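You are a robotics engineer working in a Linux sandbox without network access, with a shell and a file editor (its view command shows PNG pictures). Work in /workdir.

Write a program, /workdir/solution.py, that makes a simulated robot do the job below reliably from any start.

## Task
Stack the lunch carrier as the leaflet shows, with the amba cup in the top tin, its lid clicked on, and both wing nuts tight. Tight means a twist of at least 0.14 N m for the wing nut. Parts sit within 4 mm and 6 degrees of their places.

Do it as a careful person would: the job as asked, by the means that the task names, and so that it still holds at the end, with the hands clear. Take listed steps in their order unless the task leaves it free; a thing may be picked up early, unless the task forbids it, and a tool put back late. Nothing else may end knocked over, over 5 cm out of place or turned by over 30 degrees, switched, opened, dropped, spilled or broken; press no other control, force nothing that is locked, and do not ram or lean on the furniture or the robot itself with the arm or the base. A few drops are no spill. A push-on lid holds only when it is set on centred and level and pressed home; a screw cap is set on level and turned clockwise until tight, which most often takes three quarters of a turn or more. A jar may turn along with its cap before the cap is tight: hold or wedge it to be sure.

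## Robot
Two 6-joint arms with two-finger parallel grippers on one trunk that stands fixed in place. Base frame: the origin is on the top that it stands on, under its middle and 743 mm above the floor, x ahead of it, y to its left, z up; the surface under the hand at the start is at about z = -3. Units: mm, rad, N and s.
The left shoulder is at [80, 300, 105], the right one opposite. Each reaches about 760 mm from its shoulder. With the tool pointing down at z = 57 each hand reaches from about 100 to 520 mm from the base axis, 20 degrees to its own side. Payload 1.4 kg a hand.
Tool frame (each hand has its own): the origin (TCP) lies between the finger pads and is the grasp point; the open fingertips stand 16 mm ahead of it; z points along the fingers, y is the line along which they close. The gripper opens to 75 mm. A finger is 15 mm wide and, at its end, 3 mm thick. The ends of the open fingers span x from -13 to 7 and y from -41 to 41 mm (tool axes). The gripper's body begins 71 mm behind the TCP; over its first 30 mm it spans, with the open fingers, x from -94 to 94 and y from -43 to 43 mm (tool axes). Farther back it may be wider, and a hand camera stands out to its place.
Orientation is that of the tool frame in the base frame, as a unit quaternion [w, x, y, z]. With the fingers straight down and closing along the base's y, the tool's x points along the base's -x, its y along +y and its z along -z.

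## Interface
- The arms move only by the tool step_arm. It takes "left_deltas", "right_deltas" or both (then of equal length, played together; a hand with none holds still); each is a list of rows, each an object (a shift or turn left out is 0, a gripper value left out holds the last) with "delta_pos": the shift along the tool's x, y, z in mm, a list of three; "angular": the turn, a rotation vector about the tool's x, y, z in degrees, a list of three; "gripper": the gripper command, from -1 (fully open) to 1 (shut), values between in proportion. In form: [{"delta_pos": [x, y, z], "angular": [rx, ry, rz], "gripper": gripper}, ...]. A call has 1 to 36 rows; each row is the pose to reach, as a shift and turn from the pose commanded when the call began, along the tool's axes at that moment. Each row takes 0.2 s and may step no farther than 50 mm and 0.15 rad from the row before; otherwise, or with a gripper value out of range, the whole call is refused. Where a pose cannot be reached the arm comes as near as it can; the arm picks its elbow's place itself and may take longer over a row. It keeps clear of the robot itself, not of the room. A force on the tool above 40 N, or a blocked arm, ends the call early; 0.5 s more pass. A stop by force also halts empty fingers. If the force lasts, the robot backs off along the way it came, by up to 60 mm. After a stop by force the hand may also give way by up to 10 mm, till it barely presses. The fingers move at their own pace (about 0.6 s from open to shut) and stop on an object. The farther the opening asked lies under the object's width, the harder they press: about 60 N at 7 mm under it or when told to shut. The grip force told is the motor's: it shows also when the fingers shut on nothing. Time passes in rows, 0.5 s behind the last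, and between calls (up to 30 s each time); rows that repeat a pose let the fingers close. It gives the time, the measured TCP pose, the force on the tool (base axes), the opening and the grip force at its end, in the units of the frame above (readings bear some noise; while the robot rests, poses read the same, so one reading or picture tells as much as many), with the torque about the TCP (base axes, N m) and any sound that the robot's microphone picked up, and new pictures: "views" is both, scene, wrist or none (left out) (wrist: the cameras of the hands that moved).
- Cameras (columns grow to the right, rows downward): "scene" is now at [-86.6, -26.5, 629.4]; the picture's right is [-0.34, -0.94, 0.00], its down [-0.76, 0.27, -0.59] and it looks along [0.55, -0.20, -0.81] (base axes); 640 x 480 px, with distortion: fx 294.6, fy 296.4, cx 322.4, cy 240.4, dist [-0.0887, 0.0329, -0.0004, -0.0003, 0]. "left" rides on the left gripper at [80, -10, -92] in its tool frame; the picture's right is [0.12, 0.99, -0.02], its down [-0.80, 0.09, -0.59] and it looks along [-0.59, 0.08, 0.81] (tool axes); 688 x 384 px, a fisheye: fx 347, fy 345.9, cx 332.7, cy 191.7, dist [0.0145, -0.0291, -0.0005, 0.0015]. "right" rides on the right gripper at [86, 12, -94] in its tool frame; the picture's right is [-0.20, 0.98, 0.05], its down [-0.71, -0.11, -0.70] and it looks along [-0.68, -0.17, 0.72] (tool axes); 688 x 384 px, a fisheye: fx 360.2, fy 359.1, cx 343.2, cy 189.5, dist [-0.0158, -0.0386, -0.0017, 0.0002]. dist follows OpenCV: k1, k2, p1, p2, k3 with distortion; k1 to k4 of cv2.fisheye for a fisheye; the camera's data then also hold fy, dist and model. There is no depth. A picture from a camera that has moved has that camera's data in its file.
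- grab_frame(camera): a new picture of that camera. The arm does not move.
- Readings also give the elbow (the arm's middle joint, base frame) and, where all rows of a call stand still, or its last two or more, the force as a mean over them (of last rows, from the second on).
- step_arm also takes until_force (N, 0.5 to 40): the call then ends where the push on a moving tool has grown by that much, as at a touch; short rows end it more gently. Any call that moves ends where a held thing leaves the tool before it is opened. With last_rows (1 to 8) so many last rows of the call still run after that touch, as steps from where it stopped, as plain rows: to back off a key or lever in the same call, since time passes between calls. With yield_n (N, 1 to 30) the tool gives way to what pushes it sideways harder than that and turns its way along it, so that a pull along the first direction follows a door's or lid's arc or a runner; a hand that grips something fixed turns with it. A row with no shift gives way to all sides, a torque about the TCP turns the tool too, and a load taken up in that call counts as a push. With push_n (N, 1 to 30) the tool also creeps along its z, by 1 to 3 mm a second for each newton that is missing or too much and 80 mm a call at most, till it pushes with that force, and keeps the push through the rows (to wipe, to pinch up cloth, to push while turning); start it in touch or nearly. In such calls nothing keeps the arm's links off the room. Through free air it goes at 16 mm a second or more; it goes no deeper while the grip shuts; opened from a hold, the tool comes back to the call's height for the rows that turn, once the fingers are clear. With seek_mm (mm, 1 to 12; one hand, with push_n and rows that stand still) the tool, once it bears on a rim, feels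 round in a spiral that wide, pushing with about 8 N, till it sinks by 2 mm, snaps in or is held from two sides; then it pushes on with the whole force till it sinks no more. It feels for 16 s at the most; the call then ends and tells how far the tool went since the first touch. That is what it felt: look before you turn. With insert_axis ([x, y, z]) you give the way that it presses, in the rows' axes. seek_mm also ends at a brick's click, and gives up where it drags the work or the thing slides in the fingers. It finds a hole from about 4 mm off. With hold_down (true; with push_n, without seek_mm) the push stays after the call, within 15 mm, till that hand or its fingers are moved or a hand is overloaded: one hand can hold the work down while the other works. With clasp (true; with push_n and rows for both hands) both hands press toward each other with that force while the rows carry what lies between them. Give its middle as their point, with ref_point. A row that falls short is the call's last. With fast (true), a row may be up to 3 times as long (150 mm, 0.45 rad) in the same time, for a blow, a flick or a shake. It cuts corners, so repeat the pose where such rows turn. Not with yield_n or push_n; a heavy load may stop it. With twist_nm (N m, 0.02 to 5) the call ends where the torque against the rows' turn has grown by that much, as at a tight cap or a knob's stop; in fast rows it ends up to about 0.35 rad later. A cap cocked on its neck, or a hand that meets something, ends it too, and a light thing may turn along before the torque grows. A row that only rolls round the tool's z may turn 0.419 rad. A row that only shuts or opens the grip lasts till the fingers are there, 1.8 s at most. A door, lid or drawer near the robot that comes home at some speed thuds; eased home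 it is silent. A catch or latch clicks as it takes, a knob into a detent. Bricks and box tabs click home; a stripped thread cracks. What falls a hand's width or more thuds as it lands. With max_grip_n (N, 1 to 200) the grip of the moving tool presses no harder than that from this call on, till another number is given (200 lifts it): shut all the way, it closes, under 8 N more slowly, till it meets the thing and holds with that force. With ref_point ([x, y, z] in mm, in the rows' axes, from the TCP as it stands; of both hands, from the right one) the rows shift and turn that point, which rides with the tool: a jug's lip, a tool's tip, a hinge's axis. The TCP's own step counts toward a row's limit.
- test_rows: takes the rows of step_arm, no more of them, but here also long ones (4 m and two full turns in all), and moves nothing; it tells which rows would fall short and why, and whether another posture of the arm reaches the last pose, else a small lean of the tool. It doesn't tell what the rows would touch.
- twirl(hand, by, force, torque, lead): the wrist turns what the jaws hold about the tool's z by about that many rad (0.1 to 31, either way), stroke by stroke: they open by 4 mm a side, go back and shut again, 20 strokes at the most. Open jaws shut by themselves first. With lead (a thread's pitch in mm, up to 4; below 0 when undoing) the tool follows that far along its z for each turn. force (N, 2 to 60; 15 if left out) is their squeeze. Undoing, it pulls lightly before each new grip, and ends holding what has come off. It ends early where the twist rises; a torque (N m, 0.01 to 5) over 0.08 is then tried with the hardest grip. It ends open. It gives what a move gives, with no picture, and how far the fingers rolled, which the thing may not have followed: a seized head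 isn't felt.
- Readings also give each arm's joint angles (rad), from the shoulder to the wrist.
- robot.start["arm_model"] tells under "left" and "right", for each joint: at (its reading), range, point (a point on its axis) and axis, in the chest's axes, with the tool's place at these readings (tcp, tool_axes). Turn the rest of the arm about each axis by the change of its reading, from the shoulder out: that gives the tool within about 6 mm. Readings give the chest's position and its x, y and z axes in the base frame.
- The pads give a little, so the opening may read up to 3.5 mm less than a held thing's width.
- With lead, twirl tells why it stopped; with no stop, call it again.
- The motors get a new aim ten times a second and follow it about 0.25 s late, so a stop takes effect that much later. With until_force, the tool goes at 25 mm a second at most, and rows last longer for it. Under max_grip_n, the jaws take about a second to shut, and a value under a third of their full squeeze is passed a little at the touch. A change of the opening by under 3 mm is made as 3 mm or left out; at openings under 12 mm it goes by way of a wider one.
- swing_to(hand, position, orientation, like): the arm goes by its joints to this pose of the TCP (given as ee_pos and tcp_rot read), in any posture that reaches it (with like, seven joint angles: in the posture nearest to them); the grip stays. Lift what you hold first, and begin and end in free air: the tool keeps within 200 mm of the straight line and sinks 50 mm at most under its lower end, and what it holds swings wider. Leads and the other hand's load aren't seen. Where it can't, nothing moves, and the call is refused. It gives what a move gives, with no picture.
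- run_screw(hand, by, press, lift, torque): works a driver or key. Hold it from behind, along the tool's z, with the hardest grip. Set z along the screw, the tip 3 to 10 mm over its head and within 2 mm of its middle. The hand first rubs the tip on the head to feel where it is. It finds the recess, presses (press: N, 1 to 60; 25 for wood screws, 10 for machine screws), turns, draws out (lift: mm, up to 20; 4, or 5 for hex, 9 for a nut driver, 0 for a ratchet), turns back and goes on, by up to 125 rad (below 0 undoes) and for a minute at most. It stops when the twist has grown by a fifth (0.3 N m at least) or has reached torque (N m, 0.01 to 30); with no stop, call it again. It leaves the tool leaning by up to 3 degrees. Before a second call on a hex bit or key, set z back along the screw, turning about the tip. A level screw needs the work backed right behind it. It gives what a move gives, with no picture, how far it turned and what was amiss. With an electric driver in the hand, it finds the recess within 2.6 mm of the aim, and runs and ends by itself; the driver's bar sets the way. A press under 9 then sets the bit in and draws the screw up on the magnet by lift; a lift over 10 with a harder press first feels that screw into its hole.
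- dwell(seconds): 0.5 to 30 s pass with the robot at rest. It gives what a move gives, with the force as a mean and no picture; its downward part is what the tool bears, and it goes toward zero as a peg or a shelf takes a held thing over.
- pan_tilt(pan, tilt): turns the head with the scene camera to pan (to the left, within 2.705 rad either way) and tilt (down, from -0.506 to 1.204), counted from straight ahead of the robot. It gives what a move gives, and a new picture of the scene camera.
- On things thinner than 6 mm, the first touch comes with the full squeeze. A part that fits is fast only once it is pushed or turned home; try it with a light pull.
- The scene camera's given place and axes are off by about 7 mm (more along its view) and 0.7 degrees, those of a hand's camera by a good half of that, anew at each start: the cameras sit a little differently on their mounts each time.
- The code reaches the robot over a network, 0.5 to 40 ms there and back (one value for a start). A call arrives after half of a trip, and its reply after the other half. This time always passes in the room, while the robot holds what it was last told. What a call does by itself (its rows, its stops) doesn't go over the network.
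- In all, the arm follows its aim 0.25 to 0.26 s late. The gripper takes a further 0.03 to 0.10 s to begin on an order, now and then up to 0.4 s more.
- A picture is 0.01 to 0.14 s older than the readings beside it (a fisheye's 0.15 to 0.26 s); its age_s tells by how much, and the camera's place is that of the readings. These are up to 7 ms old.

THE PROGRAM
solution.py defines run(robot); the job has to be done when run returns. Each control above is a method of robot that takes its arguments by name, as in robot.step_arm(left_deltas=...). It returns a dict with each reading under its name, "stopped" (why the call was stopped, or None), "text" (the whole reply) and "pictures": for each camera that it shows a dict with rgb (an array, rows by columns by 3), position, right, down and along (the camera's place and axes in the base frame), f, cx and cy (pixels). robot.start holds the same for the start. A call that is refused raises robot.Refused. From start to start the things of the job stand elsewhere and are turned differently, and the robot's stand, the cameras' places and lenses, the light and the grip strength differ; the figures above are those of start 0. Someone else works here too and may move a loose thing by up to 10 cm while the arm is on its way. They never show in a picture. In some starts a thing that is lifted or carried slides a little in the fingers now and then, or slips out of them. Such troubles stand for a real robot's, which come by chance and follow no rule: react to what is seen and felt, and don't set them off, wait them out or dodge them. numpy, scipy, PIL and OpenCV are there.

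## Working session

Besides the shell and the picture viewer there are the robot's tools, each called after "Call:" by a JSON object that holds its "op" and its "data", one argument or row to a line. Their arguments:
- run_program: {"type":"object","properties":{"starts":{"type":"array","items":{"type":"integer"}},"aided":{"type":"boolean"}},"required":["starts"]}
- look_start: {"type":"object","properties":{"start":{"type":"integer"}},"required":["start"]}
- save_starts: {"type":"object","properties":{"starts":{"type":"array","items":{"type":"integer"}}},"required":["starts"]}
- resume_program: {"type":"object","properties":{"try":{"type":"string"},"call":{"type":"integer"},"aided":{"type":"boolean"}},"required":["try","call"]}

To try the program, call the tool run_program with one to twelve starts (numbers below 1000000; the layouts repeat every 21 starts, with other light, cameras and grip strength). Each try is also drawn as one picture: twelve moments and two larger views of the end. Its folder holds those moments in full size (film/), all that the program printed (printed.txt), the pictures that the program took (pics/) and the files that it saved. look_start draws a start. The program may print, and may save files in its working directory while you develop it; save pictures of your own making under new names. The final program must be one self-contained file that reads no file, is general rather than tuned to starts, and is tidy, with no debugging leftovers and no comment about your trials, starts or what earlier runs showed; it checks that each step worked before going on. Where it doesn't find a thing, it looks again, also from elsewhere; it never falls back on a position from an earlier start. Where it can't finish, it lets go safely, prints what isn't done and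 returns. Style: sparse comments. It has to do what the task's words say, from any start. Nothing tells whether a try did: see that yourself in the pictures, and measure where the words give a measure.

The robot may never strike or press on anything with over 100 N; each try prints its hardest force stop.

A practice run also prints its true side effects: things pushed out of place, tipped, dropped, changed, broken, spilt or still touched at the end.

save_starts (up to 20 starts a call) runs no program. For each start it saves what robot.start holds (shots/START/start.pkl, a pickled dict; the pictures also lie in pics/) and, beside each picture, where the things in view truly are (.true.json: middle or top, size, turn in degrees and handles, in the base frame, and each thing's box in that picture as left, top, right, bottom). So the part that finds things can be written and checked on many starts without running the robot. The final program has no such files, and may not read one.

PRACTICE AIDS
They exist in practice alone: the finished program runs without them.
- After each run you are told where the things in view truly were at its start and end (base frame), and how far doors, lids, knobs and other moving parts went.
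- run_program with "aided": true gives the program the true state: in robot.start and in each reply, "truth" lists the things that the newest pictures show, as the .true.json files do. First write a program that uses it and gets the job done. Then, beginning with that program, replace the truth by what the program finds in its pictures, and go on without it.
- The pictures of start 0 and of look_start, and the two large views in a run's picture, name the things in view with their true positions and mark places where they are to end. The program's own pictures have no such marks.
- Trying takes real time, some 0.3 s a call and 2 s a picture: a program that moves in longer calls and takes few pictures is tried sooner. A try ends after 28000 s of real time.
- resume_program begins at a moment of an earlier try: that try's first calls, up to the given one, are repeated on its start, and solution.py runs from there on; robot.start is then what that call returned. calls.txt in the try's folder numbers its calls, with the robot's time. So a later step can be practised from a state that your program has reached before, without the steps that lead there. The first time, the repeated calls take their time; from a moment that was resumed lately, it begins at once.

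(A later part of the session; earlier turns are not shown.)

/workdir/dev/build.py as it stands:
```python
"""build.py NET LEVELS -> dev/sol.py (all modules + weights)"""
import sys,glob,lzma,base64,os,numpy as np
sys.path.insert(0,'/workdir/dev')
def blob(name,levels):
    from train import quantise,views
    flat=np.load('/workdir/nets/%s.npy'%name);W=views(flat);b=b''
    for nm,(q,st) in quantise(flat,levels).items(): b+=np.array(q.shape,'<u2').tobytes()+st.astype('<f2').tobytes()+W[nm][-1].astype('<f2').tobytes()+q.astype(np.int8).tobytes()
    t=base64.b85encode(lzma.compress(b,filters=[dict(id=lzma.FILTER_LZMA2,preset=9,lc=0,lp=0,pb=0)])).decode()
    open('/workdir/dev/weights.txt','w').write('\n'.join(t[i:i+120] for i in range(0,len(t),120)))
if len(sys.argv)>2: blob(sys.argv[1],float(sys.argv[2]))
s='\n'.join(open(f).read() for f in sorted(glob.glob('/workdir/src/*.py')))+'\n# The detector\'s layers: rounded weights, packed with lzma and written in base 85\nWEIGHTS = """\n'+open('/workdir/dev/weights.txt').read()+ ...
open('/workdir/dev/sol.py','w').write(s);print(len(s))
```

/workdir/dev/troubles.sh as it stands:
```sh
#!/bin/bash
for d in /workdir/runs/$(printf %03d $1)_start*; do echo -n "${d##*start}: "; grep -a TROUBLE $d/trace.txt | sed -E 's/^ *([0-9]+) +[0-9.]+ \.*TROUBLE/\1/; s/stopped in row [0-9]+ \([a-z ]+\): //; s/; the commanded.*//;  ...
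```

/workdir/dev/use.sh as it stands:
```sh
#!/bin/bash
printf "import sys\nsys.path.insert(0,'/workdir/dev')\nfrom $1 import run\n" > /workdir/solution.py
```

```bash
cd /workdir/dev; python3 build.py; cat fakes.sh; cat e8.py; time ./fakes.sh 3 10 17 2>&1 | cut -c1-250 | tail -20; cat /tmp/data/label38.log
```

```text
415248
#!/bin/bash
cd /workdir/dev; echo "${@:-$(seq 0 20)}" | tr ' ' '\n' | timeout 570 xargs -P2 -n1 python3 fake.py 2>&1 | sort -n | cut -c1-200
from h import *
flag=lambda n:os.path.exists('/tmp/data/'+n)
def extra(job,hand):
    with job.world.supposing(): job.rig.look(hand)
def collecting():
    study,pick=Job.study,Handler.pick;U=np.random.default_rng().uniform;done={}
    def more(s,name,hand,target,**k):
        done[name]=done.get(name,0)+1;e=s.entry(name);eyes=[]
        for _ in range((5 if name in NUTS else 1 if name in('cup','cap','lid') else 2)*(done[name]<2+(name in NUTS))):
            tools=np.array([target(z) for z in(e+4,s.hover(name))])@s.world.relative(hand,name);el=U(.1,.5 if name in NUTS else 1.1)
            p=min(apply(target(e+9),s.guides(name)),key=lambda g:norm(g-arm_base(OTHER[hand])));s.watch(hand,p,tools,(el,el+.15),eyes[-1:]);extra(s,OTHER[hand]);eyes.append(p-s.world.camera(OTHER[hand])[:3,3])
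        return study(s,name,hand,target,**k)
    def round_about(s,name,hand,grip):
        if name in SMALL and (name,) not in done:
            done[name,]=1;s.rig.park(OTHER[hand]);sights=[]
            for _ in range(6 if name in NUTS else 3):
                el=U(.5,1.3);p=s.world.pose(name)[:3,3]
                with suppress(NoWay): s.rig.go_and_see(hand,p,U(120,230),(el,el+.15),sights[-2:]);extra(s,hand);sights.append(p-s.world.camera(hand)[:3,3])
        return pick(s,name,hand,grip)
    Job.study,Handler.pick=more,round_about
@guarded
def run(robot):
    S.oracle=flag('ORACLE');job=begin(robot);w=job.world;quick=flag('QUICK')
    if flag('COLLECT'): collecting()
    for text,action in job.steps():
        if quick and 'tight' in text: continue
        name=getattr(action,'args',['frame'])[0]
        S.focus=(name,'frame');S.trouble=0;action();checkpoint(job);log('DONE',text,true(name),true('frame'));print('%s%d%s'%(name[:2],S.tap.n,'!'*S.trouble),*(set(PARTS)-set(w.parent) if 'finding' in text else ()),end=' ')
3  984 picks 5 [292.  60.] 89 cpu125 
10  840 picks 1 [270.  60.] 89 cpu87 
17  904 picks 4 [336. -40.] 89 cpu116 
038.212 456 kept 303 bad 13
038.213 519 kept 384 bad 20
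038.214 427 kept 297 bad 0
038.216 416 kept 293 bad 1
038.217 509 kept 347 bad 10
038.218 170 kept 104 bad 7
real	3m40.184s
user	5m10.611s
sys	0m19.724s
```

```bash
cd /workdir/dev; ./use.sh e8; cat ../solution.py; ls /tmp/data/{QUICK,COLLECT}; cat /tmp/data/LIMIT; echo 1700 > /tmp/data/LIMIT
```

```text
import sys
sys.path.insert(0,'/workdir/dev')
from e8 import run
/tmp/data/COLLECT
/tmp/data/QUICK
2600
```

Call:
{"op": "run_program", "data": {
  "starts": [232,234,235,239,240,241,242,243,244,247,248,250],
  "aided": true
}}

```text
start 232: the program ran to its end; ended at 1309 s after 932 calls; force stops 0; side effects: none; picture: runs/039_start232/film.png
truly, at the start (base frame, mm): carrier frame middle [230.0, -228.0, 99.0], turned -165.0 degrees; red stew tin middle [410.0, -407.0, 16.0], turned -77.0 degrees; green dolma tin middle [440.0, 159.0, 16.0], turned 100.0 degrees; blue rice tin middle [49.0, -480.0, 16.0], turned -28.0 degrees; cream salad tin middle [400.0, -140.0, 16.0], turned -89.0 degrees; amba cup middle [277.0, -595.0, 7.0], turned -152.0 degrees; steel carrier lid middle [166.0, 159.0, 9.0], turned -73.0 degrees; carrier handle middle [155.0, -21.0, 19.0], turned 158.0 degrees; yellow cup lid middle [444.0, -263.0, -1.0], turned 157.0 degrees; wing nut middle [262.0, -498.0, 1.0], turned -154.0 degrees; wing nut middle [312.0, -692.0, 1.0], turned -94.0 degrees; lunch carrier leaflet middle [610.0, -185.0, 123.0], turned -98.0 degrees; peg block middle [443.0, -631.0, 5.0], turned -105.0 degrees
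truly, at the end (base frame, mm): carrier frame middle [315.0, 23.0, 99.0], turned -89.0 degrees; red stew tin middle [316.0, 23.0, 22.0], turned 91.0 degrees; green dolma tin middle [316.0, 23.0, 62.0], turned 91.0 degrees; blue rice tin middle [316.0, 24.0, 102.0], turned 92.0 degrees; cream salad tin middle [316.0, 23.0, 142.0], turned -88.0 degrees; steel carrier lid middle [317.0, 24.0, 172.0], turned -55.0 degrees; carrier handle middle [315.0, 22.0, 211.0], turned -89.0 degrees; wing nut middle [314.0, 87.0, 207.0], turned 96.0 degrees; wing nut middle [317.0, -42.0, 207.0], turned 87.0 degrees; peg block middle [443.0, -631.0, 5.0], turned -105.0 degrees
fr30 fr69 re149 gr225 bl304 cr367 cu418 ca496 li549 ha610 nu832 se929 fr932 calls 932 cpu 224 real 2244

start 234: the program ran to its end; ended at 1078 s after 787 calls; force stops 0; side effects: tiffin nut1 is still touched; picture: runs/039_start234/film.png
truly, at the start (base frame, mm): carrier frame middle [440.0, -236.0, 98.0], turned -106.0 degrees; red stew tin middle [460.0, -409.0, 13.0], turned 99.0 degrees; green dolma tin middle [384.0, -39.0, 13.0], turned -110.0 degrees; blue rice tin middle [472.0, 162.0, 13.0], turned 23.0 degrees; cream salad tin middle [138.0, 70.0, 13.0], turned -75.0 degrees; amba cup middle [347.0, -517.0, 4.0], turned 157.0 degrees; steel carrier lid middle [250.0, -122.0, 6.0], turned -96.0 degrees; carrier handle middle [244.0, -325.0, 16.0], turned 107.0 degrees; yellow cup lid middle [655.0, -697.0, -4.0], turned 33.0 degrees; wing nut middle [622.0, -646.0, -3.0], turned 176.0 degrees; wing nut middle [625.0, -437.0, -3.0], turned 27.0 degrees; peg block middle [504.0, -576.0, 12.0], turned -53.0 degrees
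truly, at the end (base frame, mm): carrier frame middle [315.0, 80.0, 98.0], turned -89.0 degrees; red stew tin middle [315.0, 79.0, 19.0], turned -89.0 degrees; green dolma tin middle [315.0, 81.0, 60.0], turned -88.0 degrees; blue rice tin middle [315.0, 80.0, 101.0], turned 92.0 degrees; cream salad tin middle [315.0, 79.0, 141.0], turned -89.0 degrees; steel carrier lid middle [316.0, 78.0, 172.0], turned -53.0 degrees; carrier handle middle [316.0, 79.0, 212.0], turned 91.0 degrees; wing nut middle [608.0, -582.0, -3.0], turned 167.0 degrees; wing nut middle [316.0, 13.0, 223.0], turned 116.0 degrees; lunch carrier leaflet middle [664.0, -158.0, 134.0], turned -79.0 degrees
fr30 fr71 re155 gr234 bl296 cr354 cu401 ca541 li589 ha687   File "/workdir/dev/h.py", line 29, in f
FileNotFoundError: [Errno 2] No such file or directory: 'pics/822_right.json'
calls 787 cpu 197 real 1724

start 235: the program ran to its end; ended at 1237 s after 886 calls; force stops 0; side effects: none; picture: runs/039_start235/film.png
truly, at the start (base frame, mm): carrier frame middle [243.0, 218.0, 98.0], turned -26.0 degrees; red stew tin middle [672.0, 532.0, 14.0], turned -119.0 degrees; green dolma tin middle [520.0, 343.0, 14.0], turned 128.0 degrees; blue rice tin middle [170.0, -13.0, 14.0], turned -148.0 degrees; cream salad tin middle [413.0, -9.0, 14.0], turned -107.0 degrees; amba cup middle [87.0, -165.0, 5.0], turned -62.0 degrees; steel carrier lid middle [401.0, 709.0, 6.0], turned 1.0 degrees; carrier handle middle [337.0, 514.0, 16.0], turned 99.0 degrees; yellow cup lid middle [284.0, -120.0, -4.0], turned -102.0 degrees; wing nut middle [334.0, -278.0, -2.0], turned 161.0 degrees; wing nut middle [255.0, -240.0, -2.0], turned 175.0 degrees; peg block middle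 [449.0, -218.0, 13.0], turned -151.0 degrees
truly, at the end (base frame, mm): carrier frame middle [313.0, 81.0, 98.0], turned -91.0 degrees; red stew tin middle [313.0, 80.0, 20.0], turned 89.0 degrees; green dolma tin middle [314.0, 80.0, 60.0], turned 89.0 degrees; blue rice tin middle [313.0, 80.0, 100.0], turned -91.0 degrees; cream salad tin middle [312.0, 80.0, 141.0], turned -91.0 degrees; steel carrier lid middle [311.0, 79.0, 171.0], turned -78.0 degrees; carrier handle middle [313.0, 80.0, 210.0], turned 89.0 degrees; wing nut middle [312.0, 16.0, 207.0], turned 129.0 degrees; wing nut middle [314.0, 146.0, 207.0], turned 105.0 degrees; myrtle sprig middle [134.0, -801.0, 101.0], turned -104.0 degrees; peg block middle [449.0, -218.0, 13.0], turned -151.0 degrees; red candle middle [-12.0, -767.0, 47.0], turned -104.0 degrees; myrtle sprig middle [113.0, -884.0, 101.0], turned -104.0 degrees
fr30 fr65 re168 gr238 bl301 cr364 cu421! ca493 li543 ha603 nu793 se883 fr886 calls 886 cpu 235 real 2154

start 239: the program ran to its end; ended at 1213 s after 843 calls; force stops 0; side effects: none; picture: runs/039_start239/film.png
truly, at the start (base frame, mm): carrier frame middle [299.0, 106.0, 104.0], turned 175.0 degrees; red stew tin middle [536.0, 420.0, 17.0], turned -177.0 degrees; green dolma tin middle [321.0, 482.0, 17.0], turned 10.0 degrees; blue rice tin middle [211.0, -155.0, 17.0], turned -29.0 degrees; cream salad tin middle [413.0, 240.0, 17.0], turned -78.0 degrees; amba cup middle [95.0, 139.0, 8.0], turned -54.0 degrees; steel carrier lid middle [240.0, 290.0, 9.0], turned -140.0 degrees; carrier handle middle [207.0, -457.0, 20.0], turned -118.0 degrees; yellow cup lid middle [584.0, -271.0, -1.0], turned -20.0 degrees; wing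 nut middle [594.0, -274.0, 10.0], turned -80.0 degrees; wing nut middle [324.0, -255.0, 1.0], turned -158.0 degrees; peg block middle [355.0, -363.0, 16.0], turned -109.0 degrees; lunch carrier leaflet middle [610.0, 55.0, 134.0], turned -93.0 degrees
truly, at the end (base frame, mm): carrier frame middle [315.0, 25.0, 104.0], turned 93.0 degrees; red stew tin middle [316.0, 24.0, 23.0], turned 93.0 degrees; green dolma tin middle [316.0, 25.0, 65.0], turned -87.0 degrees; blue rice tin middle [316.0, 24.0, 106.0], turned -87.0 degrees; cream salad tin middle [315.0, 24.0, 148.0], turned -87.0 degrees; steel carrier lid middle [314.0, 23.0, 179.0], turned -117.0 degrees; carrier handle middle [314.0, 24.0, 219.0], turned -87.0 degrees; wing nut middle [318.0, -43.0, 216.0], turned 136.0 degrees; wing nut middle [311.0, 92.0, 216.0], turned 104.0 degrees; peg block middle [355.0, -363.0, 16.0], turned -109.0 degrees
fr30 fr65 re147 gr217 bl285 cr343 cu395 ca507 li549 ha646 nu736 se840 fr843 calls 843 cpu 215 real 2056

start 240: the program ran to its end; ended at 1168 s after 846 calls; force stops 0; side effects: none; picture: runs/039_start240/film.png
truly, at the start (base frame, mm): carrier frame middle [353.0, -223.0, 101.0], turned 172.0 degrees; red stew tin middle [413.0, -51.0, 17.0], turned -95.0 degrees; green dolma tin middle [139.0, -121.0, 17.0], turned 3.0 degrees; blue rice tin middle [190.0, 79.0, 17.0], turned 176.0 degrees; cream salad tin middle [396.0, -399.0, 17.0], turned -75.0 degrees; amba cup middle [308.0, -502.0, 8.0], turned 100.0 degrees; steel carrier lid middle [204.0, -374.0, 10.0], turned -128.0 degrees; carrier handle middle [537.0, 180.0, 20.0], turned 79.0 degrees; yellow cup lid middle [181.0, -592.0, 0.0], turned -2.0 degrees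; wing nut middle [216.0, -598.0, 2.0], turned -1.0 degrees; wing nut middle [471.0, -541.0, 2.0], turned 15.0 degrees; peg block middle [344.0, -626.0, 6.0], turned -109.0 degrees
truly, at the end (base frame, mm): carrier frame middle [276.0, -39.0, 101.0], turned -86.0 degrees; red stew tin middle [277.0, -39.0, 23.0], turned -87.0 degrees; green dolma tin middle [277.0, -39.0, 63.0], turned 94.0 degrees; blue rice tin middle [276.0, -38.0, 104.0], turned 93.0 degrees; cream salad tin middle [276.0, -39.0, 144.0], turned -87.0 degrees; steel carrier lid middle [278.0, -38.0, 175.0], turned 5.0 degrees; carrier handle middle [276.0, -39.0, 213.0], turned 94.0 degrees; wing nut middle [272.0, 26.0, 209.0], turned 93.0 degrees; wing nut middle [281.0, -104.0, 209.0], turned 164.0 degrees; peg block middle [344.0, -626.0, 6.0], turned -109.0 degrees; lunch carrier leaflet middle [615.0, -279.0, 132.0], turned -94.0 degrees
fr30 fr68 re139 gr211 bl277 cr335 cu380 ca461 li508 ha576! nu721! se843 fr846 calls 846 cpu 215 real 1954

start 241: the program ran to its end; ended at 2694 s after 1700 calls; force stops 0; side effects: none; picture: runs/039_start241/film.png
truly, at the start (base frame, mm): carrier frame middle [248.0, 143.0, 104.0], turned 61.0 degrees; red stew tin middle [203.0, 373.0, 21.0], turned -82.0 degrees; green dolma tin middle [379.0, 405.0, 21.0], turned -101.0 degrees; blue rice tin middle [396.0, -18.0, 21.0], turned 130.0 degrees; cream salad tin middle [123.0, -59.0, 21.0], turned -87.0 degrees; amba cup middle [295.0, -200.0, 12.0], turned 105.0 degrees; steel carrier lid middle [30.0, 512.0, 13.0], turned -2.0 degrees; carrier handle middle [311.0, 597.0, 23.0], turned -57.0 degrees; yellow cup lid middle [378.0, -329.0, 3.0], turned -159.0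 degrees; wing nut middle [300.0, -261.0, 5.0], turned -38.0 degrees; wing nut middle [425.0, -118.0, 5.0], turned -176.0 degrees; peg block middle [429.0, -181.0, 9.0], turned -37.0 degrees; lunch carrier leaflet middle [572.0, 226.0, 142.0], turned -89.0 degrees
truly, at the end (base frame, mm): carrier frame middle [272.0, 72.0, 104.0], turned 99.0 degrees; red stew tin middle [272.0, 71.0, 26.0], turned 98.0 degrees; green dolma tin middle [271.0, 71.0, 67.0], turned 98.0 degrees; blue rice tin middle [271.0, 72.0, 107.0], turned 98.0 degrees; cream salad tin middle [271.0, 73.0, 147.0], turned -82.0 degrees; steel carrier lid middle [271.0, 71.0, 177.0], turned -177.0 degrees; carrier handle middle [271.0, 73.0, 216.0], turned -81.0 degrees; wing nut middle [262.0, 136.0, 212.0], turned 90.0 degrees; wing nut middle [281.0, 8.0, 212.0], turned 110.0 degrees; peg block middle [429.0, -181.0, 9.0], turned -37.0 degrees; lunch carrier leaflet middle [572.0, 226.0, 142.0], turned -89.0 degrees; myrtle sprig middle [345.0, -852.0, 107.0], turned -87.0 degrees; red candle middle [196.0, -861.0, 54.0], turned -87.0 degrees
fr30 fr64 re134 gr228! bl296 cr356 cu405 ca480 li530 ha582 nu1257!!!   File "/workdir/dev/sol.py", line 1103, in follow
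  File "/workdir/dev/sol.py", line 1087, in send
  File "/workdir/dev/h.py", line 28, in f
SystemError: call limit
calls 1701 cpu 503 real 3934

start 242: the program ran to its end; ended at 1095 s after 777 calls; force stops 0; side effects: none; picture: runs/039_start242/film.png
truly, at the start (base frame, mm): carrier frame middle [349.0, -30.0, 98.0], turned 86.0 degrees; red stew tin middle [382.0, -327.0, 13.0], turned -72.0 degrees; green dolma tin middle [122.0, 139.0, 13.0], turned 2.0 degrees; blue rice tin middle [473.0, 108.0, 13.0], turned -86.0 degrees; cream salad tin middle [300.0, 454.0, 13.0], turned -62.0 degrees; amba cup middle [203.0, -335.0, 4.0], turned -98.0 degrees; steel carrier lid middle [481.0, -141.0, 6.0], turned -111.0 degrees; carrier handle middle [312.0, 280.0, 16.0], turned 20.0 degrees; yellow cup lid middle [451.0, -547.0, -4.0], turned -27.0 degrees; wing nut middle [322.0, -182.0, -2.0], turned 63.0 degrees; wing nut middle [269.0, -429.0, -2.0], turned 46.0 degrees; peg block middle [559.0, -332.0, 2.0], turned -40.0 degrees; lunch carrier leaflet middle [668.0, -17.0, 115.0], turned -77.0 degrees
truly, at the end (base frame, mm): carrier frame middle [350.0, -29.0, 98.0], turned 89.0 degrees; red stew tin middle [351.0, -30.0, 19.0], turned 89.0 degrees; green dolma tin middle [351.0, -29.0, 60.0], turned -90.0 degrees; blue rice tin middle [351.0, -30.0, 100.0], turned -92.0 degrees; cream salad tin middle [350.0, -30.0, 141.0], turned -90.0 degrees; steel carrier lid middle [351.0, -29.0, 172.0], turned -98.0 degrees; carrier handle middle [350.0, -30.0, 211.0], turned 90.0 degrees; wing nut middle [349.0, -95.0, 207.0], turned 111.0 degrees; wing nut middle [352.0, 36.0, 207.0], turned 92.0 degrees; peg block middle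 [559.0, -332.0, 2.0], turned -40.0 degrees
fr30 fr31 re104 gr176 bl245 cr339! cu384 ca453 li498 ha581! nu671 se774 fr777 calls 777 cpu 199 real 1924

start 243: the program ran to its end; ended at 1125 s after 793 calls; force stops 0; side effects: none; picture: runs/039_start243/film.png
truly, at the start (base frame, mm): carrier frame middle [346.0, 189.0, 94.0], turned 6.0 degrees; red stew tin middle [401.0, -82.0, 13.0], turned -92.0 degrees; green dolma tin middle [361.0, 562.0, 13.0], turned 163.0 degrees; blue rice tin middle [195.0, -9.0, 13.0], turned -176.0 degrees; cream salad tin middle [489.0, 332.0, 13.0], turned -108.0 degrees; amba cup middle [215.0, -211.0, 4.0], turned -74.0 degrees; steel carrier lid middle [192.0, 389.0, 6.0], turned -87.0 degrees; carrier handle middle [577.0, 555.0, 15.0], turned 18.0 degrees; yellow cup lid middle [568.0, -276.0, -4.0], turned 16.0 degrees; wing nut middle [433.0, -341.0, -2.0], turned -18.0 degrees; wing nut middle [325.0, -302.0, -2.0], turned 134.0 degrees; peg block middle [466.0, -220.0, 2.0], turned -76.0 degrees; lunch carrier leaflet middle [620.0, -24.0, 115.0], turned -94.0 degrees
truly, at the end (base frame, mm): carrier frame middle [318.0, 63.0, 94.0], turned 87.0 degrees; red stew tin middle [319.0, 63.0, 19.0], turned -93.0 degrees; green dolma tin middle [318.0, 62.0, 58.0], turned 87.0 degrees; blue rice tin middle [319.0, 64.0, 97.0], turned -93.0 degrees; cream salad tin middle [319.0, 64.0, 136.0], turned -93.0 degrees; steel carrier lid middle [319.0, 63.0, 165.0], turned -102.0 degrees; carrier handle middle [319.0, 63.0, 203.0], turned -93.0 degrees; wing nut middle [315.0, 0.0, 200.0], turned 118.0 degrees; wing nut middle [322.0, 126.0, 200.0], turned 104.0 degrees; peg block middle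 [466.0, -220.0, 2.0], turned -76.0 degrees; myrtle sprig middle [236.0, -885.0, 93.0], turned -98.0 degrees
fr30 fr66 re140 gr207 bl285 cr343 cu387 ca488 li532 ha595 nu687 se790 fr793 calls 793 cpu 203 real 1946

start 244: the program ran to its end; ended at 1102 s after 805 calls; force stops 0; side effects: none; picture: runs/039_start244/film.png
truly, at the start (base frame, mm): carrier frame middle [320.0, 50.0, 101.0], turned 157.0 degrees; red stew tin middle [364.0, -203.0, 16.0], turned -93.0 degrees; green dolma tin middle [587.0, 304.0, 16.0], turned -174.0 degrees; blue rice tin middle [234.0, -188.0, 16.0], turned -92.0 degrees; cream salad tin middle [335.0, 232.0, 16.0], turned -5.0 degrees; amba cup middle [250.0, -418.0, 7.0], turned 146.0 degrees; steel carrier lid middle [103.0, 137.0, 8.0], turned 170.0 degrees; carrier handle middle [391.0, 372.0, 19.0], turned -80.0 degrees; yellow cup lid middle [149.0, -127.0, -2.0], turned 71.0 degrees; wing nut middle [458.0, -106.0, 0.0], turned -178.0 degrees; wing nut middle [382.0, -95.0, 0.0], turned 134.0 degrees; peg block middle [364.0, -447.0, 4.0], turned -118.0 degrees; lunch carrier leaflet middle [610.0, -91.0, 123.0], turned -104.0 degrees
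truly, at the end (base frame, mm): carrier frame middle [316.0, 24.0, 101.0], turned 92.0 degrees; red stew tin middle [315.0, 23.0, 22.0], turned -88.0 degrees; green dolma tin middle [317.0, 23.0, 63.0], turned 92.0 degrees; blue rice tin middle [317.0, 23.0, 104.0], turned -88.0 degrees; cream salad tin middle [316.0, 24.0, 144.0], turned -87.0 degrees; steel carrier lid middle [317.0, 23.0, 176.0], turned 93.0 degrees; carrier handle middle [316.0, 23.0, 215.0], turned -87.0 degrees; wing nut middle [314.0, 90.0, 211.0], turned 103.0 degrees; wing nut middle [319.0, -42.0, 211.0], turned 121.0 degrees; peg block middle [364.0, -447.0, 4.0], turned -118.0 degrees
fr30 fr70 re160 gr232 bl295 cr379! cu428 ca503 li555 ha613 nu710 se802 fr805 calls 805 cpu 198 real 1877

start 247: the program ran to its end; ended at 1167 s after 841 calls; force stops 0; side effects: none; picture: runs/039_start247/film.png
truly, at the start (base frame, mm): carrier frame middle [279.0, 265.0, 101.0], turned -167.0 degrees; red stew tin middle [334.0, 451.0, 18.0], turned -116.0 degrees; green dolma tin middle [53.0, 602.0, 18.0], turned 12.0 degrees; blue rice tin middle [140.0, 23.0, 18.0], turned 110.0 degrees; cream salad tin middle [154.0, 450.0, 18.0], turned -165.0 degrees; amba cup middle [223.0, -170.0, 9.0], turned -100.0 degrees; steel carrier lid middle [387.0, 56.0, 11.0], turned 62.0 degrees; carrier handle middle [378.0, 623.0, 21.0], turned -154.0 degrees; yellow cup lid middle [273.0, -62.0, 1.0], turned -159.0 degrees; wing nut middle [500.0, -219.0, 2.0], turned -180.0 degrees; wing nut middle [401.0, -211.0, 2.0], turned 58.0 degrees; lunch carrier leaflet middle [582.0, 332.0, 119.0], turned -82.0 degrees; peg block middle [488.0, -68.0, 7.0], turned -128.0 degrees
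truly, at the end (base frame, mm): carrier frame middle [336.0, 41.0, 101.0], turned 93.0 degrees; red stew tin middle [337.0, 40.0, 24.0], turned -87.0 degrees; green dolma tin middle [336.0, 42.0, 64.0], turned -87.0 degrees; blue rice tin middle [335.0, 39.0, 105.0], turned 93.0 degrees; cream salad tin middle [335.0, 40.0, 144.0], turned 93.0 degrees; steel carrier lid middle [335.0, 39.0, 175.0], turned -20.0 degrees; carrier handle middle [336.0, 41.0, 213.0], turned 94.0 degrees; wing nut middle [339.0, -24.0, 209.0], turned 156.0 degrees; wing nut middle [332.0, 105.0, 209.0], turned 105.0 degrees; red candle middle [311.0, -802.0, 56.0], turned -82.0 degrees; lunch carrier leaflet middle [582.0, 332.0, 119.0], turned -82.0 degrees; myrtle sprig middle [462.0, -795.0, 94.0], turned -82.0 degrees; red candle middle [320.0, -862.0, 56.0], turned -82.0 degrees
fr30 fr93 re179! gr250 bl327 cr388 cu432 ca510 li555 ha612 nu752 se838 fr841 calls 841 cpu 207 real 1964

start 248: the program ran to its end; ended at 1370 s after 976 calls; force stops 0; side effects: none; picture: runs/039_start248/film.png
truly, at the start (base frame, mm): carrier frame middle [412.0, -134.0, 103.0], turned -5.0 degrees; red stew tin middle [392.0, 98.0, 19.0], turned -28.0 degrees; green dolma tin middle [195.0, -8.0, 19.0], turned -98.0 degrees; blue rice tin middle [455.0, 280.0, 19.0], turned 76.0 degrees; cream salad tin middle [455.0, -333.0, 19.0], turned -126.0 degrees; amba cup middle [307.0, -595.0, 10.0], turned -158.0 degrees; steel carrier lid middle [271.0, 203.0, 12.0], turned -107.0 degrees; carrier handle middle [238.0, -362.0, 22.0], turned 62.0 degrees; yellow cup lid middle [674.0, -505.0, 2.0], turned -111.0 degrees; wing nut middle [384.0, -618.0, 4.0], turned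 -74.0 degrees; wing nut middle [406.0, -549.0, 4.0], turned -129.0 degrees; peg block middle [472.0, -475.0, 8.0], turned -37.0 degrees; lunch carrier leaflet middle [663.0, -197.0, 121.0], turned -90.0 degrees
truly, at the end (base frame, mm): carrier frame middle [331.0, -42.0, 103.0], turned 89.0 degrees; red stew tin middle [332.0, -42.0, 25.0], turned -91.0 degrees; green dolma tin middle [332.0, -42.0, 65.0], turned -91.0 degrees; blue rice tin middle [331.0, -43.0, 105.0], turned 88.0 degrees; cream salad tin middle [331.0, -43.0, 145.0], turned -91.0 degrees; steel carrier lid middle [331.0, -43.0, 176.0], turned -135.0 degrees; carrier handle middle [331.0, -42.0, 214.0], turned 88.0 degrees; wing nut middle [333.0, 23.0, 211.0], turned 92.0 degrees; wing nut middle [330.0, -107.0, 211.0], turned 177.0 degrees; peg block middle [472.0, -475.0, 8.0], turned -37.0 degrees
fr30 fr68 re170 gr239 bl309 cr375 cu420 ca528 li573 ha661 nu839 se973! fr976 calls 976 cpu 257 real 2291

start 250: the program ran to its end; ended at 1128 s after 782 calls; force stops 0; side effects: none; picture: runs/039_start250/film.png
truly, at the start (base frame, mm): carrier frame middle [485.0, 141.0, 107.0], turned 145.0 degrees; red stew tin middle [372.0, 427.0, 22.0], turned -159.0 degrees; green dolma tin middle [209.0, 230.0, 22.0], turned -43.0 degrees; blue rice tin middle [617.0, 641.0, 22.0], turned 82.0 degrees; cream salad tin middle [145.0, -94.0, 22.0], turned -85.0 degrees; amba cup middle [578.0, -166.0, 13.0], turned 13.0 degrees; steel carrier lid middle [545.0, 391.0, 14.0], turned 78.0 degrees; carrier handle middle [455.0, -51.0, 25.0], turned 5.0 degrees; yellow cup lid middle [155.0, 93.0, 4.0], turned 42.0 degrees; wing nut middle [158.0, 81.0, 15.0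], turned 60.0 degrees; wing nut middle [330.0, -279.0, 6.0], turned 89.0 degrees; peg block middle [479.0, -221.0, 10.0], turned -78.0 degrees
truly, at the end (base frame, mm): carrier frame middle [324.0, 19.0, 107.0], turned 91.0 degrees; red stew tin middle [324.0, 18.0, 28.0], turned 91.0 degrees; green dolma tin middle [324.0, 19.0, 69.0], turned -88.0 degrees; blue rice tin middle [325.0, 18.0, 110.0], turned -89.0 degrees; cream salad tin middle [324.0, 18.0, 151.0], turned -89.0 degrees; steel carrier lid middle [324.0, 19.0, 182.0], turned 71.0 degrees; carrier handle middle [324.0, 19.0, 221.0], turned 92.0 degrees; wing nut middle [322.0, 85.0, 218.0], turned 20.0 degrees; wing nut middle [325.0, -48.0, 218.0], turned 110.0 degrees; myrtle sprig middle [241.0, -843.0, 102.0], turned -99.0 degrees; peg block middle [479.0, -221.0, 10.0], turned -78.0 degrees; red candle middle [94.0, -814.0, 56.0], turned -99.0 degrees
fr33 fr71 re151 gr218 bl290 cr361! cu405 ca513 li555 ha613 nu689 se779 fr782 calls 782 cpu 227 real 1909
```

```bash
cd /workdir/dev; cat janitor.sh; ./troubles.sh 39 2>&1 | cut -c1-700; du -sh /workdir /workdir/runs; python3 eng.py 39 nut 2>&1 | cut -c1-900
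```

```text
#!/bin/bash
while true; do find /workdir/runs/*/pics -type f -mmin +4 -delete 2>/dev/null; free -m | awk '/Mem/{print strftime("%H:%M"),$7}' >> /tmp/data/mem.log; sleep 60; done
232: 
234: 
235: 369 cup moved;
239: 
240: 513 handle is not to be seen;610 fingers missed nut;
241: 154 held thing left tool;635 held thing left tool;673 no place to look from;708 fingers missed nut;992 nut fell;1356 held thing left tool;1405 no place to look from;1405 no place to look from;
242: 265 held thing left tool;519 held thing left tool;
243: 
244: 318 held thing left tool;506 arm would meet robot;507 arm would meet robot;
247: 97 red is not to be seen;
248: 874 held thing left tool;
250: 295 cream moved;
236M	/workdir
232 nu0@696 el-0.42/0.77 d150 s3.3/1.8 e0.9 | nu1@713 el-0.43/0.78 d151 s3.4/1.7 e1.2 | nu2@747 el-0.44/0.68 d150 s3.4/1.7 e2.1 | nu3@764 el-0.40/0.67 d151 s3.2/1.6 e2.3 | nu4@796 el-0.48/0.72 d153 s3.4/1.9 e2.8 | nu5@815 el-0.40/0.61 d171 s3.4/1.8 e1.0 | se0@902 el1.08/0.50 d262 s2.6/1.9 e1.1
234 
235 nu0@674 el-0.43/0.00 d239 s3.2/1.1 e2.4 | nu1@691 el-0.46/0.00 d238 s3.2/0.6 e2.8 | nu2@723 el-0.48/-0.00 d252 s3.2/0.8 e1.9 | nu3@734 el-0.50/-0.01 d252 s3.1/1.0 e1.9 | nu4@763 el-0.52/-0.01 d238 s3.1/1.4 e1.3 | nu5@774 el-0.52/-0.02 d239 s3.1/1.2 e1.7 | se0@856 el-0.55/-0.01 d235 s3.3/0.0 e4.5
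239 nu0@706 el-0.60/0.85 d148 s3.1/1.8 e2.3 | se0@814 el-0.54/0.53 d223 s3.2/2.1 e3.4
240 nu0@694 el-0.56/0.11 d203 s2.8/1.8 e0.7 | se0@815 el-0.54/0.76 d158 s3.3/1.8 e0.9
241 nu0@818 el-0.44/0.42 d208 s0.4/0.8 e1.3 | nu1@832 el-0.31/0.43 d201 s1.5/2.0 e6.3 | nu2@887 el-0.11/0.50 d221 s1.5/1.9 e1.5 | nu3@934 el0.29/0.51 d223 s2.5/0.8 e2.8 | nu4@959 el0.35/0.52 d275 s1.2/2.2 e2.1 | nu5@976 el0.33/0.53 d276 s1.2/1.6 e8.4 | nu0@1043 el-0.28/0.10 d238 s3.2/0.5 e2.0 | nu1@1065 el-0.29/0.46 d251 s3.2/2.4 e3.5 | nu2@1100 el-0.38/0.48 d249 s3.2/1.2 e1.8 | nu3@1127 el-0.35/0.13 d250 s3.0/1.5 e2.3 | nu4@1177 el-0.45/0.51 d234 s3.3/1.4 e1.4 | nu5@1200 el-0.48/0.50 d231 s3.3/1.9 e1.0 | nu6@1237 el-0.45/0.51 d219 s3.3/1.5 e1.2 | se0@1351 el-0.22/0.24 d239 s3.2/0.7 e0.6
242 nu0@640 el-0.50/0.46 d256 s3.3/2.2 e1.2 | se0@748 el-0.49/-0.01 d209 s3.0/1.3 e1.8
243 nu0@659 el-0.49/0.51 d222 s3.3/1.7 e2.1 | se0@756 el-0.37/0.51 d194 s3.5/0.7 e0.5
244 nu0@681 el-0.55/0.55 d184 s3.3/2.2 e2.2 | se0@774 el-0.53/0.02 d261 s3.2/0.9 e1.9
247 nu0@679 el-0.50/-0.02 d257 s3.4/1.2 e2.2 | nu1@699 el-0.51/-0.02 d255 s3.3/1.6 e3.2 | nu2@735 el-0.50/0.12 d223 s3.4/1.5 e2.3 | se0@811 el-0.58/0.53 d218 s2.9/1.8 e2.4
248 nu0@728 el-0.47/0.05 d218 s3.3/1.8 e2.1 | nu1@748 el-0.51/0.05 d219 s3.3/1.9 e1.9 | nu2@783 el-0.52/0.85 d154 s3.2/2.1 e1.3 | nu3@803 el-0.52/0.85 d154 s3.2/1.8 e1.0 | nu4@822 el-0.51/0.05 d224 s3.1/1.7 e1.8 | se0@934 el1.20/0.47 d241 s2.6/2.4 e1.5 | se1@947 el1.20/0.47 d243 s2.8/2.0 e2.5
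250 nu0@662 el-0.41/0.14 d234 s3.0/2.0 e1.3 | se0@753 el-0.51/0.04 d275 s3.4/0.8 e2.5
```

```bash
cd /workdir/dev; pkill -f '[j]anitor.sh'; sed -i 's/-mmin +4/-mmin +25/' janitor.sh; nohup ./janitor.sh >/dev/null 2>&1 & cd /workdir/dev; cat st.sh tr.sh; cat h.py | sed -n 1,140p
```

```text
#!/bin/bash
W=400 /workdir/dev/tr.sh "$@" | grep -av "every row is\|reaches\|let_go\|persist\|-> True\|-> fn\|CHECKP" | sed -E 's/(see [a-z]+).*\|/\1/; s/ \[[0-9. ]* 0 0 0 ?\]$//; s/^([0-9]+)\.*/\1 /; s/ learn=True//; s/(nudge [a-z]+ \[[^]]*\]).*/\1/; s/ left/ L/; s/ right/ R/' | cut -c1-${W:-90} | tr '\n' ';'; echo
#!/bin/bash
# tr.sh run[.start] [from call] [to call]
d=$(ls -d /workdir/runs/* | tail -1); r=${1%%.*}; s=${1#*.}; [ "$s" = "$1" ] && s='*'; [ -n "$1" ] && [ "$1" != - ] && d=$(ls -d {/workdir/runs,/tmp/data/fake}/$(printf %03d $r)_start$s 2>/dev/null | head -1)
awk -v a=${2:-0} -v b=${3:-99999} '$1>=a && $1<=b' $d/trace.txt | sed -E 's/^ *([0-9]+) +[0-9.]+ /\1/; s/\[ +/[/g; s/([0-9]\.?) +/\1 /g; s/([0-9])\. /\1 /g; s/\.\]/]/g' | cut -c1-${W:-170}
"""Dev harness: taps the robot, traces the job, compares with the truth."""
import os;os.environ['OPENBLAS_NUM_THREADS']='1'
import sys,pickle,time,functools,traceback,types
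import sol
from sol import *
np.set_printoptions(precision=1,suppress=True,linewidth=190)
NAMES={'red stew tin':'red','green dolma tin':'green','blue rice tin':'blue','cream salad tin':'cream','carrier frame':'frame','steel carrier lid':'lid','carrier handle':'handle','amba cup':'cup','yellow cup lid':'cap','wing nut':'nut','peg block':'block','lunch carrier leaflet':'board'}
MID={'frame':110.35,'lid':15,'handle':25.5,'cup':13.5,'cap':4.7,'nut':9.2,'second nut':9.2,'block':16,**dict.fromkeys(TINS,23)}
class S: trouble=0;oracle=0;inner=0;tap=None;job=None;depth=0;out=None;t0=time.time()
def log(*a):
    if S.out is None: S.out=open('trace.txt','w')
    print('%4d %6.1f'%(S.tap.n,S.tap.t),'.'*S.depth+' '.join(map(str,a)).replace('\n',''),file=S.out,flush=True)
class Tap:
    def __init__(s,robot):
        s.r=robot;s.start=robot.start;s.Refused=robot.Refused;s.n=0;s.t=0;s.truth=[];s.all={};S.tap=s;s.run=os.path.basename(os.getcwd())
        os.makedirs('/tmp/data/logs',exist_ok=True);s.f=open('/tmp/data/logs/%s.pkl'%s.run,'wb');s.take('start',{},robot.start)
    def dump(s,*e): pickle.dump(e,s.f);s.f.flush()
    def take(s,name,kw,r):
        import cv2
        s.t=r.get('t',s.t)
        if r.get('pictures'):
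            s.truth=r.get('truth') or [];s.all.update({NAMES[t['name']]:t for t in s.truth if t['name'] in NAMES})
        e=dict(r);e['pictures']={c:{**p,'rgb':cv2.imencode('.png',p['rgb'],[cv2.IMWRITE_PNG_COMPRESSION,1])[1]} for c,p in (r.get('pictures') or {}).items()}
        s.dump('call',name,kw,e);return r
    def __getattr__(s,name):
        def f(**kw):
            s.n+=1
            if s.n>int(open("/tmp/data/LIMIT").read()) or os.path.exists('/tmp/data/STOP'): raise SystemError('call limit')
            try: r=getattr(s.r,name)(**kw)
            except s.Refused as e: log('REFUSED',name,e);raise
            s.take(name,kw,r)
            extra=[l for l in r['text'].split('\n') if l and not l.startswith(('t:','left_','right_','chest','head','pics/','picture','left joints allow','right joints allow'))] if name!='grab_frame' else []
            if r.get('stopped') or extra: log('!',name,r.get('stopped') or '',' | '.join(extra)[:260])
            return r
        return f
def err(world,name):
    c=[t for t in S.tap.truth if NAMES.get(t['name'])==name.split()[-1]]
    if not c or name not in world.parent: return None
    T=world.pose(name);p=apply(T,MID[name]*world.scale*UP);t=min(c,key=lambda t:norm(p-t['centre']))
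    return np.r_[p-t['centre'],0 if name in('cup','cap','lid') else wrap(np.degrees(bearing(T[:3,0]))-t['yaw'],180)]
def errs(world,names=None): return ' '.join('%s%s'%(n,err(world,n)) for n in names or world.parent if err(world,n) is not None)
def true(name):
    return [(t['centre'],t['yaw'],t['tilt']) for t in S.tap.truth if NAMES.get(t['name'])==name.split()[-1]]
def short(a):
    if isinstance(a,np.ndarray):
        if a.shape==(4,4): return 'T%s/%d'%(a[:3,3].round(),np.degrees(bearing(a[:3,0])))
        return str(a) if a.size<=6 else 'A%s'%(a.shape,)
    if isinstance(a,dict): return '{}'
    if isinstance(a,(tuple,list)): return '('+','.join(map(short,a))+')'
    return '%.3g'%a if isinstance(a,float) else 'fn' if callable(a) else str(a)[:40]
def traced(cls,name):
    f=getattr(cls,name)
    @functools.wraps(f)
    def g(self,*a,**k):
        log(name,*map(short,a),*['%s=%s'%(x,short(v)) for x,v in k.items()]);S.depth+=1
        try: r=f(self,*a,**k)
        except Trouble as e:
            if not hasattr(e,'told'): e.told=1;S.trouble+=not isinstance(e,NoWay);log('TROUBLE',e)
            raise
        finally: S.depth-=1
        if r is not None and not isinstance(r,dict): log(' ->',short(r))
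        return r
    setattr(cls,name,g)
DESIGN={'frame':(156,120,220.7),'red':(157,112,46),'handle':(157,96,51),'lid':(112,112,30),'block':(110,44,22)}
def oracle(w,truth):
    rows=[];nuts=[t for t in truth if t['name']=='wing nut'];pairs=[(NAMES[t['name']],t) for t in truth if NAMES.get(t['name']) in PARTS and t['name']!='wing nut']
    d=lambda n,t:norm(apply(w.pose(n),9*UP)-t['centre']) if n in w.parent else 60
    if len(nuts)==2: pairs+=min([list(zip(NUTS,o)) for o in(nuts,nuts[::-1])],key=lambda z:sum(d(*a) for a in z))
    elif nuts: pairs+=[min([(n,nuts[0]) for n in NUTS],key=lambda a:d(*a))]
    for n,t in pairs:
        y=np.radians(t['yaw'])
        if n not in w.parent or w.parent[n]=='table' and(norm(apply(w.pose(n),MID[n]*w.scale*UP)-t['centre'])>20 or n not in('cup','cap','lid') and abs(wrap(bearing(w.pose(n)[:3,0])-y,2*np.pi if n in NUTS else np.pi))>.3):
            w.lay(n,t['centre'],y,5,.1)
            if t['foot_top_z'][0]>w.table+5 or n=='block': w.doubt(n,spread((0,0,10),0))
    def f(x):
        o=[]
        for n,t in pairs:
            T=w.pose(n,x);k=x[:,w.slot['scale']];o+=[T[:,:3,3]+T[:,:3,2]*MID[n]*k-t['centre']]
            if n not in('cup','cap','lid'): o+=[wrap(np.degrees(bearing(T[:,:3,0]))-t['yaw'],180)[:,None]]
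            if n in DESIGN: o+=[(k*DESIGN[n]-t['size']).mean(-1,keepdims=True)]
            if t['tilt']==0: o+=[np.degrees(T[:,:2,2])]
        return np.hstack(o)
    if not pairs: return
    for it in range(2):
        e=f(np.vstack([w.x,w.x+1e-5*np.eye(len(w.x))]));J=((e[1:]-e[0])/1e-5).T;x0=w.x.copy()
        for j,e0 in zip(J,e[0]):
            r=e0+j@(w.x-x0);Pj=w.cov@j;v=j@Pj
            if v>.12 or abs(r)>.65: w.x=w.x-Pj*r/(v+.1);w.cov=w.cov-np.outer(Pj,Pj)/(v+.1)
        bad=[n for n,t in pairs if np.abs(err(w,n)).max()>1.1]
        if not bad or it: break
        for n in bad: w.doubt(n,spread(1.5,.02))
_see=World.see
def see(self,camera,picture,*a,**k):
    S.inner+=1
    if S.oracle: oracle(self,S.tap.truth)
    r=_see(self,camera,picture,*a,**k);S.inner-=1
    S.tap.dump('see',camera,dict(camera=self.camera(camera),poses={n:self.pose(n) for n in [*self.parent,*SIDE]},parent=dict(self.parent),scale=self.scale,table=self.table,seen=r))
    focus=[n for n in self.parent if n in getattr(S,'focus',()) or self.parent[n] in SIDE]
    log('see',camera,' '.join('%s:%.1f'%(n[:5],v) for n,v in r.items() if v>.2),'|',errs(self,focus) if focus else '')
    if S.oracle: r={n:max(v,1.6*(err(self,n) is not None)) for n,v in r.items()}
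    return r
World.see=see
def op(name):
    f=getattr(World,name)
    def g(self,*a):
        if S.tap and not S.inner: S.tap.dump('op',name,() if name=='read' else a)
        if S.tap and S.inner==1 and not S.oracle and name in('doubt','lay') and sys._getframe(1).f_code.co_name in('reconsider','discover'): log('JUMP',a[0],a[1][:2] if name=='lay' else '')
        S.inner+=1
        try: return f(self,*a)
        finally: S.inner-=1
    setattr(World,name,g)
for n in 'read attach thread settle doubt doubt_height forget lay put'.split(): op(n)
_sup=World.supposing
@contextmanager
def supposing(self):
    S.inner+=1
    with _sup(self): yield
    S.inner-=1
World.supposing=supposing
QUIET={'site_gap','hidden','look_at_load','hover','rise','misgivings','at_hand','crowding','approach','seat','holds','check_hold','lift_for','take_scores','strokes','heard','site_worth','park','park_both','upright','entry','seat_scores','opening','upright_frame','goal','guides','offsets','grip_scores','nearest_turn','note','sag','send','follow','past_slack','look','bring'}
for cls in (Job,Rig):
    for c in cls.__mro__[:-1]:
        for n,f in list(vars(c).items()):
            if isinstance(f,types.FunctionType) and n not in QUIET and not n.startswith('_'): traced(c,n)
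def checkpoint(job):
    os.makedirs('/tmp/data/ckpt',exist_ok=True);r,d=job.rig.robot,job.world.detect;job.rig.robot=job.world.detect=None
    pickle.dump(job,open('/tmp/data/ckpt/%s_%d.pkl'%(S.tap.run.replace('_start','.'),S.tap.n),'wb'));job.rig.robot,job.world.detect=r,d;log('CHECKPOINT')
def fresh(job,tap):
    class R: start=pickle.load(open('/workdir/shots/0/start.pkl','rb'))
    new=Job(R)
    for a,b in((job,new),(job.rig,new.rig),(job.space,new.space),(job.world,new.world)):
        for k,v in vars(b).items(): vars(a).setdefault(k,v)
    job.space.widen()
def begin(robot,resume=None):
    tap=Tap(robot)
    if resume:
        job=pickle.load(open('/tmp/data/ckpt/%s.pkl'%resume,'rb'));job.rig.robot=tap;job.world.detect=Detector();fresh(job,tap);tap.n=int(resume.split('_')[1]);tap.dump('n',tap.n);tap.dump('cmd',job.rig.command)
    else: job=Job(tap)
    S.job=job;return job
def guarded(f):
```

```bash
cd /workdir/dev; ./st.sh 38.232 690 716 2>&1 | head -3; ./st.sh 39.232 690 716 2>&1 | cut -c1-4000; cat eng.py
```

```text
awk: fatal: cannot open file `/trace.txt' for reading: No such file or directory

690 engage nut R fn 0;690 align nut R fn;691 see R frame[-1.3 -0.7 0.8 -0.3] nut[-3.1 -0.7 0.7 -2.5];692 see L frame[-1.2 -0.6 0.8 -0.3] nut[-2.6 -0.9 0.9 -2.2];692 nudge R [0.8 -1 -3.7 0 -0 -0 ];694 see R frame[-1 -0.5 0.8 -0.3] nut[-1.9 -0.9 -0 -2.6];695 see L frame[-1 -0.5 0.9 -0.3] nut[-1.8 -0.9 0 -2.7];695 slide R T[304 84 214]/151 mm=3;696 entered nut R fn 2.5;697 see R frame[-0.7 -0.3 0.8 -0.4] nut[-1.8 -0.8 0.8 -2.6];698 see L frame[-0.8 -0.3 0.8 -0.3] nut[-1.9 -0.7 0.8 -2.7];698  -> False;698 feel_round nut R T[318 84 197]/89 2.8;699 entered nut R fn 2.5;700 see R frame[-0.2 -0.4 0.9 -0.6] nut[-0.9 -2 1 -2.2];701 see L frame[-0.7 -0.3 0.9 -0.4] nut[-1.5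 -1.8 0.9 -2.4];701  -> False;701 entered nut R fn 2.5;702 see R frame[-0.4 -0.3 0.9 -0.6] nut[-1.5 -1.8 0.9 -1.9];703 see L frame[-0.7 -0.2 0.9 -0.5] nut[-1.7 -1.8 0.8 -2 ];703  -> False;703  -> False;703 slide R T[305 84 229]/145 mm=5;704 engage nut R fn 1;704 align nut R fn;705 see R frame[-0.8 -0.3 0.9 -0.4] nut[-1.9 -1.4 1.6 -2.4];706 see L frame[-0.9 -0.3 0.8 -0.3] nut[-1.9 -1.4 1.5 -2.6];706 nudge R [-0.6 -1.2 -6.3 -0 0 0 ];708 see R frame[-0.8 -0.3 0.9 -0.3] nut[-1.7 -1.5 0.8 -1.6];709 see L frame[-0.9 -0.3 0.9 -0.3] nut[-1.6 -1.5 0.8 -1.6];709 nudge R [0.2 1 1.5 -0 -0 0 ];711 see R frame[-0.8 -0.3 0.9 -0.3] nut[-1.5 -1.4 0.9 -1.7];712 see L frame[-0.9 -0.3 0.9 -0.3] nut[-1.5 -1.3 0.8 -1.7];712 slide R T[304 84 213]/146 mm=3;713 entered nut R fn 2.5;714 see R frame[-1 0.2 0.9 -0.3] nut[-2.5 -1.1 0.9 -2.1];715 see L frame[-0.9 -0.1 0.9 -0.3] nut[-2.2 -1.5 1 -2.2];715  -> False;715 feel_round nut R T[318 85 197]/89 4.3;716 entered nut R fn 2.5;
"""eng.py BATCH part... : at each engage: view elevations, seen, error of the part against its base"""
from logs import *
from h import NAMES,MID
import re
def err(s,n):
    c=[t for t in s['truth'] or [] if NAMES.get(t['name'])==n.split()[-1]];p=apply(s['poses'][n],MID[n]*s['scale']*UP)
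    return min((p-t['centre'] for t in c),key=norm) if c else None
for f in sorted(glob.glob('/tmp/data/logs/%03d_*'%int(sys.argv[1]))):
    tag=os.path.basename(f)[:-4];Z=shots(tag.replace('_start','.'));T=open('/workdir/runs/%s/trace.txt'%tag).read();o=[]
    for m in re.finditer(r'(\d+) +[\d.]+ \.*engage (.*) (left|right) fn (\d)(?s:.*?)(\d+) +[\d.]+ \.*entered',T):
        name,hand,n=m[2],m[3],int(m[5])
        if name.split()[-1] not in sys.argv[2:]: continue
        a,b=[[s for s in Z if s['n']<n and s['cam']==c][-1] for c in(hand,OTHER[hand])];v=[s['camera'][:3,3]-s['poses'][name][:3,3]-9*UP for s in(a,b)]
        e=[next((x for x in(err(b,k),err(a,k)) if x is not None),np.full(3,np.nan)) for k in(name,SEATS[name].base)]
        o.append('%s%s@%d el%.2f/%.2f d%d s%.1f/%.1f e%.1f'%(name[:2],m[4],n,*[np.arcsin(x[2]/norm(x)) for x in v],norm(v[1]),a['seen'][name],b['seen'][name],norm((e[0]-e[1])[:2])))
    print(tag[9:],' | '.join(o))
```

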